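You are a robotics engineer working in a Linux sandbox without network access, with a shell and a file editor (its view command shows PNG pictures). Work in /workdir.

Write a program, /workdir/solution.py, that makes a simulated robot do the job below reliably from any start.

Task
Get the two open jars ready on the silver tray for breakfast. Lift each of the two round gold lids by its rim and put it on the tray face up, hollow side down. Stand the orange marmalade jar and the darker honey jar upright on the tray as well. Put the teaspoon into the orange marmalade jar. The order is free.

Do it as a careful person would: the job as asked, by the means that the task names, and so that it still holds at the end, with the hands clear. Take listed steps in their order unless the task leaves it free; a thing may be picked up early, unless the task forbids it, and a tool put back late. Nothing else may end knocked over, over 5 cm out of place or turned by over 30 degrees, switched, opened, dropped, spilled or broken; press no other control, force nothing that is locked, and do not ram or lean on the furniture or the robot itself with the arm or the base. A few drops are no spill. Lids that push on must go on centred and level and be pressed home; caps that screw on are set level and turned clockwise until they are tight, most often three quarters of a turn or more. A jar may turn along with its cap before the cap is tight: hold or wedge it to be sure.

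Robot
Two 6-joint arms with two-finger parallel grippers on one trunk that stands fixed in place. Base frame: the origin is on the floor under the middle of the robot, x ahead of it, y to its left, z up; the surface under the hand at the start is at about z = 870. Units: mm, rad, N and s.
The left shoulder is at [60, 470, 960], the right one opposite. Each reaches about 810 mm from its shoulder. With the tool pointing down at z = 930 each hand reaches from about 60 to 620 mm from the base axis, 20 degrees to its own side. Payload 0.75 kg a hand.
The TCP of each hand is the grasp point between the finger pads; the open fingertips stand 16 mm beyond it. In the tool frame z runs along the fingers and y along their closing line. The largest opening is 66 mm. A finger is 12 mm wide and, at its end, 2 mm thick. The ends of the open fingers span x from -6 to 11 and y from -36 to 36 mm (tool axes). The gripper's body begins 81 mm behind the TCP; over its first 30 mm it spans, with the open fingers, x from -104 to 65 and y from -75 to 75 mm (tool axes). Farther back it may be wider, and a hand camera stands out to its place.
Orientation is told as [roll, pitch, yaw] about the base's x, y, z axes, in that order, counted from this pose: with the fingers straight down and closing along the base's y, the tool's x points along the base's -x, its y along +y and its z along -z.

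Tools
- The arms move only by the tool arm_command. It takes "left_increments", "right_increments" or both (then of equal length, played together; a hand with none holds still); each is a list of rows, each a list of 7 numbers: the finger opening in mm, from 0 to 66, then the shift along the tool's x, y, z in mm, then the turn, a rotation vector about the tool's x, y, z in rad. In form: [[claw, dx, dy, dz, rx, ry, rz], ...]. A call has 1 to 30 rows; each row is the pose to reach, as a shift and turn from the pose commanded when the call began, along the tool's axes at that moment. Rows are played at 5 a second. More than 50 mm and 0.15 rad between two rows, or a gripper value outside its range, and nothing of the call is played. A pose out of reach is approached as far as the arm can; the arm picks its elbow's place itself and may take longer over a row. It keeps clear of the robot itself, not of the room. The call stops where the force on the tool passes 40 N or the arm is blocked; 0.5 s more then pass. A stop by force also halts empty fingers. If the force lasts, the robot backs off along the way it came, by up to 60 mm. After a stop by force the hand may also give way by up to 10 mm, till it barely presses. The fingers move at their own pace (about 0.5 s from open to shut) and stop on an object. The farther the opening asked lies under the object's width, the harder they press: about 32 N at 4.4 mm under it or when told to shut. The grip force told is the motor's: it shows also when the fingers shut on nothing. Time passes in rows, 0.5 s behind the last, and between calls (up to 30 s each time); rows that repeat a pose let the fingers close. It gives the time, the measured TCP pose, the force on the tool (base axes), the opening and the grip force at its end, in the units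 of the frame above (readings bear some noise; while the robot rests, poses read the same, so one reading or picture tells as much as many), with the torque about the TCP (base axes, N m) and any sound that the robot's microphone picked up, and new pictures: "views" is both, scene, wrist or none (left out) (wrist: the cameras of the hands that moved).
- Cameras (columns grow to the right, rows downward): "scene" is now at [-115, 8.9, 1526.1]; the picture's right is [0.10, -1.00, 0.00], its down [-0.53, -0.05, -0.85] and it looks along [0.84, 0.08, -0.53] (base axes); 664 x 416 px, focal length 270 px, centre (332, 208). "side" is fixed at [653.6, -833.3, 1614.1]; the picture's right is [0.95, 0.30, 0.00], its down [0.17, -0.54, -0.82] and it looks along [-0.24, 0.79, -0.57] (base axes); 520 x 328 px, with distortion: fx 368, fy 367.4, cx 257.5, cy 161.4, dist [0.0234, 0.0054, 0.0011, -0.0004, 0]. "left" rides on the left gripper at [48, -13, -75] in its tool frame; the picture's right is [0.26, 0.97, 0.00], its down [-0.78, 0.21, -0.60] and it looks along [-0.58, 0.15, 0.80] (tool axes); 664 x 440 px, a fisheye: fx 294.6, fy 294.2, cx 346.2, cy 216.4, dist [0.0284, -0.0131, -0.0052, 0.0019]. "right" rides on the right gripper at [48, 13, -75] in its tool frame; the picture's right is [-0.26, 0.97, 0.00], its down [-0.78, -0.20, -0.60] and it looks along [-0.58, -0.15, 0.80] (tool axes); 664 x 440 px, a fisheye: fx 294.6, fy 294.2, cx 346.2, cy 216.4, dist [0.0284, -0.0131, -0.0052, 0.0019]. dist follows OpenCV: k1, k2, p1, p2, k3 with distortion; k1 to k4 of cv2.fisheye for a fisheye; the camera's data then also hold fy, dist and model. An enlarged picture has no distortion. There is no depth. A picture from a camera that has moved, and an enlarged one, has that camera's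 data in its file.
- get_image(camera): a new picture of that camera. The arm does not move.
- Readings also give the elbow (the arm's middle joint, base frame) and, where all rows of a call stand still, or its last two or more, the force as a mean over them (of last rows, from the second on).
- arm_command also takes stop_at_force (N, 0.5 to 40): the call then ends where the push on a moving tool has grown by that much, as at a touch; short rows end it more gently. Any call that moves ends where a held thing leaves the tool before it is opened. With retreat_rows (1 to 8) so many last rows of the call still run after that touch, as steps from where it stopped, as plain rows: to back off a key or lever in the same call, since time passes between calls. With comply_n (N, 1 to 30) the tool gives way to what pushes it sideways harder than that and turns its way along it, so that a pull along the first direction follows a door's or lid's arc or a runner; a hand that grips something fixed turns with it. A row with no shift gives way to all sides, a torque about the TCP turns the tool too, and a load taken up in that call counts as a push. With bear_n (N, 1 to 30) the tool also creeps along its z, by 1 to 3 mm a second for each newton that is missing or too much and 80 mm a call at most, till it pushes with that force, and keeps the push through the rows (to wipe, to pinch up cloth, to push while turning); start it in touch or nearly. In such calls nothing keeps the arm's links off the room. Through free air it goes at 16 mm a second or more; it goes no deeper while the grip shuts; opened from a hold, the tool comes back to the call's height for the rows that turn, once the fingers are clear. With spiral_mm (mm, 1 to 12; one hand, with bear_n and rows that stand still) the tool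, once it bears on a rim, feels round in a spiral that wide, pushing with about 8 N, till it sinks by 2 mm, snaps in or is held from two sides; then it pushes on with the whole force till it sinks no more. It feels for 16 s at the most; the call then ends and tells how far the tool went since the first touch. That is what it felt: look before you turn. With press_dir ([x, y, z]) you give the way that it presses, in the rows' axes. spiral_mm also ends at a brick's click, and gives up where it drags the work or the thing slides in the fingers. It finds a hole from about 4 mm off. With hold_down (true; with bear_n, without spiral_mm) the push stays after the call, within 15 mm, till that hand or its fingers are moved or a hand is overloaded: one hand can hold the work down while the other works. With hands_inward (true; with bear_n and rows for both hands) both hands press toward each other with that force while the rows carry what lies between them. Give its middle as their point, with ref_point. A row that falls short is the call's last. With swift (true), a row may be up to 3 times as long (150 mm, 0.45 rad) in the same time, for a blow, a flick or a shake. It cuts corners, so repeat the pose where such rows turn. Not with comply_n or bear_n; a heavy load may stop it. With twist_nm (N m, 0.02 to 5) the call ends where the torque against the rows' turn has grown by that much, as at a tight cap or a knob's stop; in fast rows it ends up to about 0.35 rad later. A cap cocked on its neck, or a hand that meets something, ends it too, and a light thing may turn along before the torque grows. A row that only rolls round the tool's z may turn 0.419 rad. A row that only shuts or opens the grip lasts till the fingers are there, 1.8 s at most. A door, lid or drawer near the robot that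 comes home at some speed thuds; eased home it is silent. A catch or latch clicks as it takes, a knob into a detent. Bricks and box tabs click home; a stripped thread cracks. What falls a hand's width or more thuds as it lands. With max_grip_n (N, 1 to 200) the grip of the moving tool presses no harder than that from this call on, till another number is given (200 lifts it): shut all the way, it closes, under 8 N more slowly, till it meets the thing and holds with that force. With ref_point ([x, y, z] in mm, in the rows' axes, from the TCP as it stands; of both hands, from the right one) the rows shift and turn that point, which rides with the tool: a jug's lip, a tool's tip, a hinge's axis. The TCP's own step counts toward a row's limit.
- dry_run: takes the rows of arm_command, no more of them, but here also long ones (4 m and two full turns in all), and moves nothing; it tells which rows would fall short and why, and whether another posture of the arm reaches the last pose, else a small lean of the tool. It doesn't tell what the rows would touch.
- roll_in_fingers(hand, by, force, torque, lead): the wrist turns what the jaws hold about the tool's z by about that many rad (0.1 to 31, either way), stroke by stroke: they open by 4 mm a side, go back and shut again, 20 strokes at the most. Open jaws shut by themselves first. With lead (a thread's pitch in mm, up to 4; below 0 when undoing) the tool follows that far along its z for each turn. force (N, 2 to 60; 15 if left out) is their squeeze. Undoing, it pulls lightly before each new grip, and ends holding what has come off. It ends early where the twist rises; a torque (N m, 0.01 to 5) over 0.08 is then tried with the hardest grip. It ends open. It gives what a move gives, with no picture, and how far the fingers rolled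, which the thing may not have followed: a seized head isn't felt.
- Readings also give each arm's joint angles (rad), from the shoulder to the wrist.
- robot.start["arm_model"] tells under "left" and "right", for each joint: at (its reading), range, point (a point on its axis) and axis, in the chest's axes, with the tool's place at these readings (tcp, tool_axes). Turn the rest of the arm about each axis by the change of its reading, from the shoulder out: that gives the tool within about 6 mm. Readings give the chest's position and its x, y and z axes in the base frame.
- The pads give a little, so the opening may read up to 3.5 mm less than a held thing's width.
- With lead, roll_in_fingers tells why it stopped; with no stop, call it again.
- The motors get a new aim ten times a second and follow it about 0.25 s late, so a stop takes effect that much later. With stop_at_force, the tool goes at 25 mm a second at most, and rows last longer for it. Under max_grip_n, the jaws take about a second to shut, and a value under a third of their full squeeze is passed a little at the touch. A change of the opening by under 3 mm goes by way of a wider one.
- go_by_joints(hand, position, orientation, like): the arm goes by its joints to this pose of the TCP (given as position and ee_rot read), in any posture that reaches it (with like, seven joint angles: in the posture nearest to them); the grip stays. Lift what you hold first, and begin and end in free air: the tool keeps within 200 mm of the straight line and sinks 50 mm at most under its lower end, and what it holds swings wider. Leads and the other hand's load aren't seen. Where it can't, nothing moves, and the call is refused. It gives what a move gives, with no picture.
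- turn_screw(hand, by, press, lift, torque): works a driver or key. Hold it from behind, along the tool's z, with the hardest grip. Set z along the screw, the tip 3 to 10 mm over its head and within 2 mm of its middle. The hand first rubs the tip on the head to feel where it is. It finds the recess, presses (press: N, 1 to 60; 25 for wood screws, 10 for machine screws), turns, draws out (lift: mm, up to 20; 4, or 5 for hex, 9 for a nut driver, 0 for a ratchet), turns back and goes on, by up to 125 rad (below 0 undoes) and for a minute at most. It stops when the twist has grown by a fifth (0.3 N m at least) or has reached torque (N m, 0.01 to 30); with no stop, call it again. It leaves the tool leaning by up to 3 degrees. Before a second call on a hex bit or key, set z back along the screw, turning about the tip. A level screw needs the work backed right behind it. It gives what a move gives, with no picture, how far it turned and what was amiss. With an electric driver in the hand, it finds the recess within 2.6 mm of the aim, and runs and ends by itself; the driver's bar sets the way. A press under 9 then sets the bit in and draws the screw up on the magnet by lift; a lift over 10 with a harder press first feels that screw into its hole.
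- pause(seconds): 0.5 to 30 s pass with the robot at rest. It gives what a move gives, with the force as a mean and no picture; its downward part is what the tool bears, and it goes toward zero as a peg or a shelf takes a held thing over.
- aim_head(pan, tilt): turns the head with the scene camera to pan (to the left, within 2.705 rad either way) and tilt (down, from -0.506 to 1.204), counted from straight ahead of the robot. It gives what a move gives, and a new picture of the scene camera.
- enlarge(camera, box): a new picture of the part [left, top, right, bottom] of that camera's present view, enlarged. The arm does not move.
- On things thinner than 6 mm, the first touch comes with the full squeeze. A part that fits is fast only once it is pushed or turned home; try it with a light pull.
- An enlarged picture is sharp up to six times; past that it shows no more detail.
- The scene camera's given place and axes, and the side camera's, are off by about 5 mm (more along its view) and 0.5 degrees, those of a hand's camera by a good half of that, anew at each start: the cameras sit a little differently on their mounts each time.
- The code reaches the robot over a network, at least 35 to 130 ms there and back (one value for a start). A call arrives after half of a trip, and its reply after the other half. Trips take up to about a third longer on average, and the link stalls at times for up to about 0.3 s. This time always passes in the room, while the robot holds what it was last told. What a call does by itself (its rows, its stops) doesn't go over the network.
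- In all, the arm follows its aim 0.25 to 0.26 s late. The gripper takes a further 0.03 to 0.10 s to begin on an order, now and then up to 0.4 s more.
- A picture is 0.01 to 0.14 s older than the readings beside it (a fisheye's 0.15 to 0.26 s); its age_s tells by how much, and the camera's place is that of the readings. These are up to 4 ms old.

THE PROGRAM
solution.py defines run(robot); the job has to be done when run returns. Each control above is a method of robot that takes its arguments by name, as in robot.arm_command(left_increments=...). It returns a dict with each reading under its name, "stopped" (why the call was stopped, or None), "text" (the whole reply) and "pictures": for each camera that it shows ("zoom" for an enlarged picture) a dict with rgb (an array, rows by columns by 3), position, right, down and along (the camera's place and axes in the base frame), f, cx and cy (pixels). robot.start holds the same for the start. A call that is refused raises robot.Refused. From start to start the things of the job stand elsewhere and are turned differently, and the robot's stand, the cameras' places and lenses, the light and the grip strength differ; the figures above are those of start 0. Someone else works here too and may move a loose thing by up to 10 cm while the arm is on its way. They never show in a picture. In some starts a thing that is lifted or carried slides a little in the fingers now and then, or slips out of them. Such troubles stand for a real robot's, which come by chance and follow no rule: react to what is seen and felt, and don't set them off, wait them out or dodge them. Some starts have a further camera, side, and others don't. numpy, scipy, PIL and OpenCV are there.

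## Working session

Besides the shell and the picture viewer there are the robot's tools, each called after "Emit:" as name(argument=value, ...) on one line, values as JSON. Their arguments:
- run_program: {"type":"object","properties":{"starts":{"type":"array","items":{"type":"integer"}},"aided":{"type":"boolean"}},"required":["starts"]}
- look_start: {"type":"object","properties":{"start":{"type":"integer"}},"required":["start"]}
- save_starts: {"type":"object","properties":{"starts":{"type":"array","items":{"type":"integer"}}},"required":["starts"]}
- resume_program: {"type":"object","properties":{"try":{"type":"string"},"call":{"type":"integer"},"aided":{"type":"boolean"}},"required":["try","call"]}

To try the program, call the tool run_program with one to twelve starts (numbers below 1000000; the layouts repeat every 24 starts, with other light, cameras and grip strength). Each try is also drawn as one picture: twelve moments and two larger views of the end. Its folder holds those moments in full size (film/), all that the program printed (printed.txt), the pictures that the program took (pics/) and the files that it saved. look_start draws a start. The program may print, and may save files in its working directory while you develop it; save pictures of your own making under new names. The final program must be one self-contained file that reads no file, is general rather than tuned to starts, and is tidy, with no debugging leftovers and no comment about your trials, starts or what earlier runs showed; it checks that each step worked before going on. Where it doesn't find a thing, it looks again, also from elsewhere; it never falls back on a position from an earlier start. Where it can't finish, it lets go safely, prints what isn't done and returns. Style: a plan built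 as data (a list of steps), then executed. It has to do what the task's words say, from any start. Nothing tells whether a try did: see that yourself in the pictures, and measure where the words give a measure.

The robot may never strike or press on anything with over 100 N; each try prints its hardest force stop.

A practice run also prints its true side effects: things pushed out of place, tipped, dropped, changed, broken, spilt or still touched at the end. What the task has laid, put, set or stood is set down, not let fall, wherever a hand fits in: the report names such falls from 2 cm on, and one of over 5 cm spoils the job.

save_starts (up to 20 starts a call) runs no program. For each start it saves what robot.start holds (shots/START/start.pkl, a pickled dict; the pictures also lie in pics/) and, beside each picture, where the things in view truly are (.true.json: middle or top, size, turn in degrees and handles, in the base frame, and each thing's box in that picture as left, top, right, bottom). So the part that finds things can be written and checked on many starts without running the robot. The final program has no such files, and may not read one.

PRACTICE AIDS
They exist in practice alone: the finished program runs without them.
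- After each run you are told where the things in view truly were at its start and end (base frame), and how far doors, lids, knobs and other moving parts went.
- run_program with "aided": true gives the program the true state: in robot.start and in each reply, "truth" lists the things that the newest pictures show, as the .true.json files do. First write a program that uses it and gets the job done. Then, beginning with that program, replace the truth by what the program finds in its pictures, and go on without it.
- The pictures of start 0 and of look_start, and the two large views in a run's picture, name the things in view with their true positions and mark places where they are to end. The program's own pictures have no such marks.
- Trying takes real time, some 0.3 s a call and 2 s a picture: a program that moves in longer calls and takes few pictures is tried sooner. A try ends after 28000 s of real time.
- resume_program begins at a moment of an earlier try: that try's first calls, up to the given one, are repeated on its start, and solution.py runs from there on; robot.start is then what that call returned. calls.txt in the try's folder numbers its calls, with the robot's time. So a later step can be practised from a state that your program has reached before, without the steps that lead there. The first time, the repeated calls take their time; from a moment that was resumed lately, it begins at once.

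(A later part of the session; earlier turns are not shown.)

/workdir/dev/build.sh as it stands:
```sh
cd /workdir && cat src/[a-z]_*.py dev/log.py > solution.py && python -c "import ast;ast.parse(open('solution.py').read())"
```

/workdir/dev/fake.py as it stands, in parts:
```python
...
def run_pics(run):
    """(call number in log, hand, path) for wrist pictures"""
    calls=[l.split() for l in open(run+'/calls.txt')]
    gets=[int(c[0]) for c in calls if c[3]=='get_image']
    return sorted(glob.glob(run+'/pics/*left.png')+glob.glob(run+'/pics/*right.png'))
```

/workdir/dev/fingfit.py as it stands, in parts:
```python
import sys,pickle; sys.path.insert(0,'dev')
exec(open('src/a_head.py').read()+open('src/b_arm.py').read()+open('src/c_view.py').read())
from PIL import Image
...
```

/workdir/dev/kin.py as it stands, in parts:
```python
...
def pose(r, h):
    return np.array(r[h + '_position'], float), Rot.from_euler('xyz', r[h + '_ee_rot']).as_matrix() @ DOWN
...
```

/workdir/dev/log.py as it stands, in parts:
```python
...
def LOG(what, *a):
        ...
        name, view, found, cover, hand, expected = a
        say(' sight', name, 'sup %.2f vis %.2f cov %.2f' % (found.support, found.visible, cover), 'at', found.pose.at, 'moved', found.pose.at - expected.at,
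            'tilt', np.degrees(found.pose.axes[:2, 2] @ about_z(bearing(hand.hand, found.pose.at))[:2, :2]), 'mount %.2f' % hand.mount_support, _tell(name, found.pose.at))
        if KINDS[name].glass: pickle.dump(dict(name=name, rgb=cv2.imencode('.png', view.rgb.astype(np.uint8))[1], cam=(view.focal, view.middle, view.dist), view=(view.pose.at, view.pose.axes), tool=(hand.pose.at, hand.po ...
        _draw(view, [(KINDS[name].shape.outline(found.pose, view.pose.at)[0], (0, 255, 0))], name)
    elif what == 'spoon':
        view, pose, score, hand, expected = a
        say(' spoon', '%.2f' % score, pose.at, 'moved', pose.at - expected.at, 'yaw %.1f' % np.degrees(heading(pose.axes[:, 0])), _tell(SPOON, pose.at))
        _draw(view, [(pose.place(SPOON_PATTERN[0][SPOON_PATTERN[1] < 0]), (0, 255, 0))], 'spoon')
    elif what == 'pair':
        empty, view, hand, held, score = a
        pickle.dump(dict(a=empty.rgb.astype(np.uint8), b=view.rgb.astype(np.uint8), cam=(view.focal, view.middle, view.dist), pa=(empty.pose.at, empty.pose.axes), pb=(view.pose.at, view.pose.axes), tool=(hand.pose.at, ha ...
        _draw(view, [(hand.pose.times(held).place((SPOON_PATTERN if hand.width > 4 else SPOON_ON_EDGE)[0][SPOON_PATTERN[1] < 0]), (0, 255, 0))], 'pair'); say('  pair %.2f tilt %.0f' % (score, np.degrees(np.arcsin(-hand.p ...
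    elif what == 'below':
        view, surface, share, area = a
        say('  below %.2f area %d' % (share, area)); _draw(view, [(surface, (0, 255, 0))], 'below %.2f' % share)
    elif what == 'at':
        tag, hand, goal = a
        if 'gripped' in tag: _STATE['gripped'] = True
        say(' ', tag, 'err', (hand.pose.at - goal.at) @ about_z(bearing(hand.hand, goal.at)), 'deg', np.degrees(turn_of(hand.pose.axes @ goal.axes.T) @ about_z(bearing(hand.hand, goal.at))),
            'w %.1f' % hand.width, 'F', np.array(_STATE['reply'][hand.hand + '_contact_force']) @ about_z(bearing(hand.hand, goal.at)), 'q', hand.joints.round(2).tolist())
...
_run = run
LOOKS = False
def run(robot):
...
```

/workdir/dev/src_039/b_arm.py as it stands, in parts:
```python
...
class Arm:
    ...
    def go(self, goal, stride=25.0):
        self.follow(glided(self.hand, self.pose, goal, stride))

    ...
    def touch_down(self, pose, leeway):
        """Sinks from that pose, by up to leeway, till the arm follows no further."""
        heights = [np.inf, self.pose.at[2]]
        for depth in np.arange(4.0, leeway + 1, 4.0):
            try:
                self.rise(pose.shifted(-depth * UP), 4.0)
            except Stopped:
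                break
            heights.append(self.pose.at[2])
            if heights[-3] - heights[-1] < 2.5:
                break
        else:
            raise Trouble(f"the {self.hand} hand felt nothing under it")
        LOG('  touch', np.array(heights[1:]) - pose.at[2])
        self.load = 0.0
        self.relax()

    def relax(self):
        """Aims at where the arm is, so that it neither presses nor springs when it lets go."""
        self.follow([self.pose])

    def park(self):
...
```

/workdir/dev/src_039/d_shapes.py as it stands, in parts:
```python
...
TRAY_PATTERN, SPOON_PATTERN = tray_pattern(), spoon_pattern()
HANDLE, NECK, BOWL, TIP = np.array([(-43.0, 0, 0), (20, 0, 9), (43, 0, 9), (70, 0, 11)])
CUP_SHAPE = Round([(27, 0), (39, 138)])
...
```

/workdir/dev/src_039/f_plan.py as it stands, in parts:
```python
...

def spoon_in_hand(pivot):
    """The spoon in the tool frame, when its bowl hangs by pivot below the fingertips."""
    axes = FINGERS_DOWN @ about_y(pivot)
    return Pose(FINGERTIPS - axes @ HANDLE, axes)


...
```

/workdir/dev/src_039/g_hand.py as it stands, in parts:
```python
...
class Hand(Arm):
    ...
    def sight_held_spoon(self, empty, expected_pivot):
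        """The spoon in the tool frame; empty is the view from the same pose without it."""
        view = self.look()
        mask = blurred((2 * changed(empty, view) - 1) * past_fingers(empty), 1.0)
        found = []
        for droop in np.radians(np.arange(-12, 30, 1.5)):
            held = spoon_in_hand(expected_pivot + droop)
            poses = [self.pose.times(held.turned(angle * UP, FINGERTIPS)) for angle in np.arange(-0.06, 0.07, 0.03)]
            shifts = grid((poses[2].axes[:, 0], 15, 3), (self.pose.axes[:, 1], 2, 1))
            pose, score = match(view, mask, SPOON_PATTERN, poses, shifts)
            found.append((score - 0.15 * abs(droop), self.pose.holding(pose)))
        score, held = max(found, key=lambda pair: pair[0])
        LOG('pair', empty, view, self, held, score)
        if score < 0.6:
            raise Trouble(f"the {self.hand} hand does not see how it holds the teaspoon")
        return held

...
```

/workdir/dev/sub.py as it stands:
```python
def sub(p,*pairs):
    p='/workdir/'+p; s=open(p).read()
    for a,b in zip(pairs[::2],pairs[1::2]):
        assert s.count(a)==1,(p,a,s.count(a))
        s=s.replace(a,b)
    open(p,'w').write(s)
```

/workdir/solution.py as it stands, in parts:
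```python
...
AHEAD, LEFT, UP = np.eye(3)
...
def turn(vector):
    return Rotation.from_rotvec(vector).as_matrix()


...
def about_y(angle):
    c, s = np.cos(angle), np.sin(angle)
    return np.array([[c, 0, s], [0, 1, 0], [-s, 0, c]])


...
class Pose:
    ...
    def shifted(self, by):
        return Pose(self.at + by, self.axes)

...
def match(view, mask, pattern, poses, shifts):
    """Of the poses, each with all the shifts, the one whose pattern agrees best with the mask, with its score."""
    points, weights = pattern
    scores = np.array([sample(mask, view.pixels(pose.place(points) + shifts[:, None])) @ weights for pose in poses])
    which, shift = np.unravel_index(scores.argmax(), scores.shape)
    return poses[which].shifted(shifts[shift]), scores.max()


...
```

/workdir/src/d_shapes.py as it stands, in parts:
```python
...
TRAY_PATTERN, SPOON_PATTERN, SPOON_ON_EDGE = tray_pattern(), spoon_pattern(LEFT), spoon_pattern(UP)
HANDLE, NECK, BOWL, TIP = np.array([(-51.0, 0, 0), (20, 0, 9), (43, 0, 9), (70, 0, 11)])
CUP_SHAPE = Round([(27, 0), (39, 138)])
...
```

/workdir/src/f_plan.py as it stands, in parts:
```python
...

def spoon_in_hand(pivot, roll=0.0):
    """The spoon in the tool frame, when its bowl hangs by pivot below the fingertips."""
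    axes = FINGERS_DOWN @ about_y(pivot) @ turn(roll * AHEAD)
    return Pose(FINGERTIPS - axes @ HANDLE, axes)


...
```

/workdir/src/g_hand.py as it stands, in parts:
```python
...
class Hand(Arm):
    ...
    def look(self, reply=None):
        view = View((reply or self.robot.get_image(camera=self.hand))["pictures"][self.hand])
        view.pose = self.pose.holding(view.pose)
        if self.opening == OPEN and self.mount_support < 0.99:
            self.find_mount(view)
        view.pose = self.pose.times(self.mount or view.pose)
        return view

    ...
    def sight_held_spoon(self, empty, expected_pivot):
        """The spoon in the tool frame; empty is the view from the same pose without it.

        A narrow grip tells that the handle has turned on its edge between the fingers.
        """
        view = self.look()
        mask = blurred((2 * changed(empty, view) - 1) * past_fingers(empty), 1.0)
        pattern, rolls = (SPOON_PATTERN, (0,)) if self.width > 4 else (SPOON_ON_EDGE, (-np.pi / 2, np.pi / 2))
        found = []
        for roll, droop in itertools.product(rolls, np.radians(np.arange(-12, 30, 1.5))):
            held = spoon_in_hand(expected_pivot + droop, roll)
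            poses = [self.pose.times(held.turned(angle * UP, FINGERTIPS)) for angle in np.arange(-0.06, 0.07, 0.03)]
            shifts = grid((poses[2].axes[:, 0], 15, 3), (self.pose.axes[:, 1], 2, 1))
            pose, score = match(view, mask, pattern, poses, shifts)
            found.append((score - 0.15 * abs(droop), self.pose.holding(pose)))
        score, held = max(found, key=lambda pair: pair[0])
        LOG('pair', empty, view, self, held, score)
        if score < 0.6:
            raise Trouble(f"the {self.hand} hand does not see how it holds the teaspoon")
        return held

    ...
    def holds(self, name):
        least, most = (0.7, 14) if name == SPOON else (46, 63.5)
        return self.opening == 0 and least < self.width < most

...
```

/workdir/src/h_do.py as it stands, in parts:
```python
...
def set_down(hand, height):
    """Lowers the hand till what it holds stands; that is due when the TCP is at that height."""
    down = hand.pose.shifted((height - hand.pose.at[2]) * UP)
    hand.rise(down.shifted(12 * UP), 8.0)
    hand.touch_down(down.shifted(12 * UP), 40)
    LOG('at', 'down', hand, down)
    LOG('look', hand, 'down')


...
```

```bash
cd /workdir && cp dev/src_039/d_shapes.py src/d_shapes.py && python - <<'EOF'
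exec(open('dev/sub.py').read())
sub('src/d_shapes.py','np.array([(-43.0, 0, 0), (20, 0, 9)','np.array([(-51.0, 0, 0), (20, 0, 9)')
sub('src/f_plan.py','def spoon_in_hand(pivot, roll=0.0):','def spoon_in_hand(pivot):',' @ about_y(pivot) @ turn(roll * AHEAD)',' @ about_y(pivot)')
sub('src/g_hand.py',
'''        A narrow grip tells that the handle has turned on its edge between the fingers.
        """
        view = self.look()
''','''        A narrow grip tells that the handle has turned on its edge; then it cannot droop, and the fingers hide it.
        """
        if self.width < 4:
            return spoon_in_hand(expected_pivot - 0.04)
        view = self.look()
''',
'''        pattern, rolls = (SPOON_PATTERN, (0,)) if self.width > 4 else (SPOON_ON_EDGE, (-np.pi / 2, np.pi / 2))
''','',
'''        for roll, droop in itertools.product(rolls, np.radians(np.arange(-12, 30, 1.5))):
            held = spoon_in_hand(expected_pivot + droop, roll)
''','''        for droop in np.radians(np.arange(-12, 30, 1.5)):
            held = spoon_in_hand(expected_pivot + droop)
''','match(view, mask, pattern, poses, shifts)','match(view, mask, SPOON_PATTERN, poses, shifts)','(0.7, 14)','(0.8, 14)')
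sub('src/b_arm.py','''        LOG('  touch', np.array(heights[1:]) - pose.at[2])
        self.load = 0.0
        self.relax()
''','''        LOG('  touch', np.array(heights[1:]) - pose.at[2])
''','''it neither presses nor springs when it lets go."""
''','''it neither presses nor springs when it lets go."""
        self.load = 0.0
''')
sub('src/h_do.py','''    hand.touch_down(down.shifted(12 * UP), 40)
''','''    hand.touch_down(down.shifted(12 * UP), 40)
    hand.relax()
''')
sub('dev/log.py','(SPOON_PATTERN if hand.width > 4 else SPOON_ON_EDGE)[0]','SPOON_PATTERN[0]')
EOF
sh dev/build.sh; sed -i 's/^LOOKS = False/LOOKS = True/' solution.py
```

```text
(no output)
```

Emit:
resume_program(try="039_start69", call=146, aided=true)

```text
start 69: the program ran to its end; ended at 346 s after 45 calls; force stops 0; side effects: none; picture: runs/041_start69/film.png
truly, at the start (base frame, mm): lid middle [505.0, 310.0, 877.0], turned -180.0 degrees; baking tray middle [595.0, 50.0, 879.0], turned -90.0 degrees; lid middle [505.0, -210.0, 877.0], turned -180.0 degrees; honey jar middle [746.0, -308.0, 918.0], turned -29.0 degrees; orange marmalade jar middle [596.0, 424.0, 921.0], turned -50.0 degrees; teaspoon middle [405.0, 68.0, 877.0], turned 115.0 degrees
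truly, at the end (base frame, mm): lid middle [542.0, 159.0, 881.0], turned 174.0 degrees; baking tray middle [595.0, 51.0, 879.0], turned -90.0 degrees; lid middle [540.0, -62.0, 881.0], turned -169.0 degrees; honey jar middle [626.0, -51.0, 922.0], turned -6.0 degrees; orange marmalade jar middle [621.0, 103.0, 925.0], turned -78.0 degrees; teaspoon middle [623.0, 97.0, 944.0], turned 143.0 degrees; hob power key middle [399.0, -875.0, 874.0], slid to -0.0 (shut 0.0, open 2.0)
truly, parts that move: hob power key slides from 0 (shut) to 2 (open) mm: -0 at the start, -0 to -0 on the way, -0 at the end; hob minus key slides from 0 (shut) to 2 (open) mm: -0 at the start, -0 to -0 on the way, -0 at the end; island upper wide drawer slides from 0 (shut) to 430 (open) mm: 0 at the start, 0 to 0 on the way, 0 at the end
Lids and jars are on the tray, the teaspoon is in the marmalade.
```

```bash
cd /workdir && cut -c1-170 runs/041_start69/log.txt; grep -n aim_head runs/039_start66/calls.txt runs/039_start63/calls.txt runs/039_start67/calls.txt | cut -c1-60 | awk -F: '{print $1,$3}' | tr '\n' ';' | sed 's/runs\/039_//g; s/\/calls.txt//g; s/ s aim_head//g'
```

```text
  3   276 scene cup [884.  93.] tra [590.  44.][-5. -7.] hon [630. -57.][ 4. -6.] sec [543. 154.][ 1. -5.] tea [322.  -4.][-4. -6.] fir [542. -68.][ 2. -6.] mar [624. 100
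  3   276 STEP teaspoon left -8 0.0 0.0 None
  6   288  sight marmalade jar sup 0.99 vis 0.76 cov 0.71 at [620.  110.1 875.4] moved [-4.5 10.3  5.4] tilt [ 1.5 -0.8] mount 1.00 true [620.0, 105.0] foot [874.0, 977.0
  8   290  sight marmalade jar sup 0.97 vis 0.84 cov 0.78 at [619.5 110.6 875.2] moved [-0.5  0.5 -0.2] tilt [ 1.6 -0.7] mount 1.00 true [620.0, 105.0] foot [874.0, 977.0
 13   299  spoon 0.80 [325.5   7.5 866. ] moved [ 3. 12. -4.] yaw 102.6 true [327.0, 1.0] foot [866.0, 889.0] tilt 18 yaw 104.0
 15   301  spoon 0.77 [326.5   9.5 866. ] moved [1. 2. 0.] yaw 102.6 true [327.0, 1.0] foot [866.0, 889.0] tilt 18 yaw 104.0
 20   308   touch [ 1.9 -5.2 -8.2 -8.1 -8. ]
 21   310   spoon gripped err [ 0.2 -2.7  5.8] deg [-0.1 -0.3 -0.4] w 7.8 F [-11.3  -0.1   7.3] q [-1.06, 0.77, 0.96, 0.06, 1.27, -2.88]
 23   312   look spoon lifted true [327.0, 2.0] foot [894.0, 918.0] tilt 20 yaw 103.0
 26   320   pair 1.19 tilt 67 [ 3. -0. 16.] true [637.0, 74.0] foot [1017.0, 1152.0] tilt 67 yaw 121.0
 27   322   dip err [ 1.2 -0.3 -1.8] deg [-0.2  0.1 -0. ] w 7.7 F [27.5 -1.3  1.6] q [-0.6, 0.57, 1.12, 0.0, 0.12, -2.97]
 28   322   look dip true [635.0, 75.0] foot [988.0, 1123.0] tilt 68 yaw 121.0
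 29   322   below 0.82 area 2497
 30   324   dip err [ 0.5  0.7 -0.8] deg [ 0.1 -0.1  0. ] w 1.8 F [24.7  3.  -1.9] q [-0.59, 0.55, 1.27, -0.0, -0.01, -2.97]
 31   324   look dip true [631.0, 86.0] foot [952.0, 1091.0] tilt 87 yaw 137.0
 32   327   dip err [0.8 1.1 3.9] deg [-0.1 -0.4  0.1] w 1.8 F [1.1 0.4 6.3] q [-0.59, 0.6, 1.41, -0.0, -0.2, -2.97]
 33   327   look dip true [625.0, 93.0] foot [889.0, 1028.0] tilt 87 yaw 137.0
 37   335   look spoon left true [623.0, 97.0] foot [874.0, 1014.0] tilt 89 yaw 143.0
 43   346 scene cup [884.  93.] tra [590.  44.][-5. -7.] hon [630. -57.][ 4. -6.] sec [543. 154.][ 1. -5.] tea [626.  98.][3. 1.] fir [542. -68.][ 2. -6.] mar [626.  98.]
start66 5 9.0;start66 44 81.7;start66 73 131.8;start66 102 177.6;start66 132 226.3;start66 161 276.6;start66 203 354.1;start63 5 8.2;start63 34 71.8;start63 65 126.1;start63 94 172.4;start63 128 234.6;start63 157 287.5;start63 196 361.7;start67 5 9.1;start67 36 78.5;start67 66 131.1;start67 104 192.3;start67 137 248.4;start67 169 303.6;start67 199 359.6;start67 202 364.5;start67 205 369.0;start67 255 472.0;start67 258 477.0;start67 261 481.8;
```

Emit:
resume_program(try="039_start66", call=160, aided=true)

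```text
start 66: the program ran to its end; ended at 1158 s after 530 calls; force stops 18, the hardest at 60 N; side effects: none; picture: runs/042_start66/film.png
truly, at the start (base frame, mm): lid middle [470.0, 405.0, 877.0], turned -180.0 degrees; baking tray middle [560.0, 145.0, 879.0], turned -90.0 degrees; lid middle [470.0, -115.0, 877.0], turned -180.0 degrees; honey jar middle [585.0, -166.0, 918.0], turned 41.0 degrees; orange marmalade jar middle [568.0, 417.0, 921.0], turned 58.0 degrees; teaspoon middle [328.0, 232.0, 877.0], turned 17.0 degrees
truly, at the end (base frame, mm): lid middle [507.0, 257.0, 881.0], turned 163.0 degrees; baking tray middle [560.0, 145.0, 879.0], turned -90.0 degrees; lid middle [512.0, 160.0, 881.0], turned -141.0 degrees; honey jar middle [519.0, 30.0, 922.0], turned 59.0 degrees; orange marmalade jar middle [608.0, 212.0, 925.0], turned 41.0 degrees; teaspoon middle [328.0, 315.0, 877.0], turned 21.0 degrees; hob power key middle [399.0, -875.0, 874.0], slid to -0.0 (shut 0.0, open 2.0); hob minus key middle [399.0, -915.0, 874.0], slid to -0.0 (shut 0.0, open 2.0)
truly, parts that move: hob power key slides from 0 (shut) to 2 (open) mm: -0 at the start, -0 to -0 on the way, -0 at the end; hob minus key slides from 0 (shut) to 2 (open) mm: -0 at the start, -0 to -0 on the way, -0 at the end; island upper wide drawer slides from 0 (shut) to 430 (open) mm: 0 at the start, 0 to 0 on the way, 0 at the end
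Not done: teaspoon
```

Emit:
resume_program(try="039_start67", call=198, aided=true)

```text
start 67: the program ran to its end; ended at 493 s after 77 calls; force stops 0; side effects: none; picture: runs/043_start67/film.png
truly, at the start (base frame, mm): lid middle [470.0, 390.0, 877.0], turned -180.0 degrees; baking tray middle [591.0, 104.0, 879.0], turned 0.0 degrees; lid middle [470.0, -130.0, 877.0], turned -180.0 degrees; honey jar middle [547.0, -251.0, 918.0], turned 58.0 degrees; orange marmalade jar middle [572.0, 347.0, 921.0], turned -107.0 degrees; teaspoon middle [344.0, 84.0, 877.0], turned -86.0 degrees
truly, at the end (base frame, mm): lid middle [509.0, 72.0, 881.0], turned 150.0 degrees; baking tray middle [591.0, 104.0, 879.0], turned 0.0 degrees; lid middle [560.0, 161.0, 881.0], turned -139.0 degrees; honey jar middle [459.0, 159.0, 922.0], turned 112.0 degrees; orange marmalade jar middle [628.0, 101.0, 925.0], turned -126.0 degrees; teaspoon middle [635.0, 99.0, 943.0], turned 172.0 degrees; hob power key middle [399.0, -825.0, 874.0], slid to -0.0 (shut 0.0, open 2.0); hob minus key middle [399.0, -865.0, 874.0], slid to -0.0 (shut 0.0, open 2.0); hob plus key middle [399.0, -905.0, 874.0], slid to -0.0 (shut 0.0, open 2.0)
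truly, parts that move: hob power key slides from 0 (shut) to 2 (open) mm: -0 at the start, -0 to -0 on the way, -0 at the end; hob minus key slides from 0 (shut) to 2 (open) mm: -0 at the start, -0 to -0 on the way, -0 at the end; hob plus key slides from 0 (shut) to 2 (open) mm: -0 at the start, -0 to -0 on the way, -0 at the end; island upper wide drawer slides from 0 (shut) to 430 (open) mm: 0 at the start, 0 to 0 on the way, 0 at the end
Lids and jars are on the tray, the teaspoon is in the marmalade.
```

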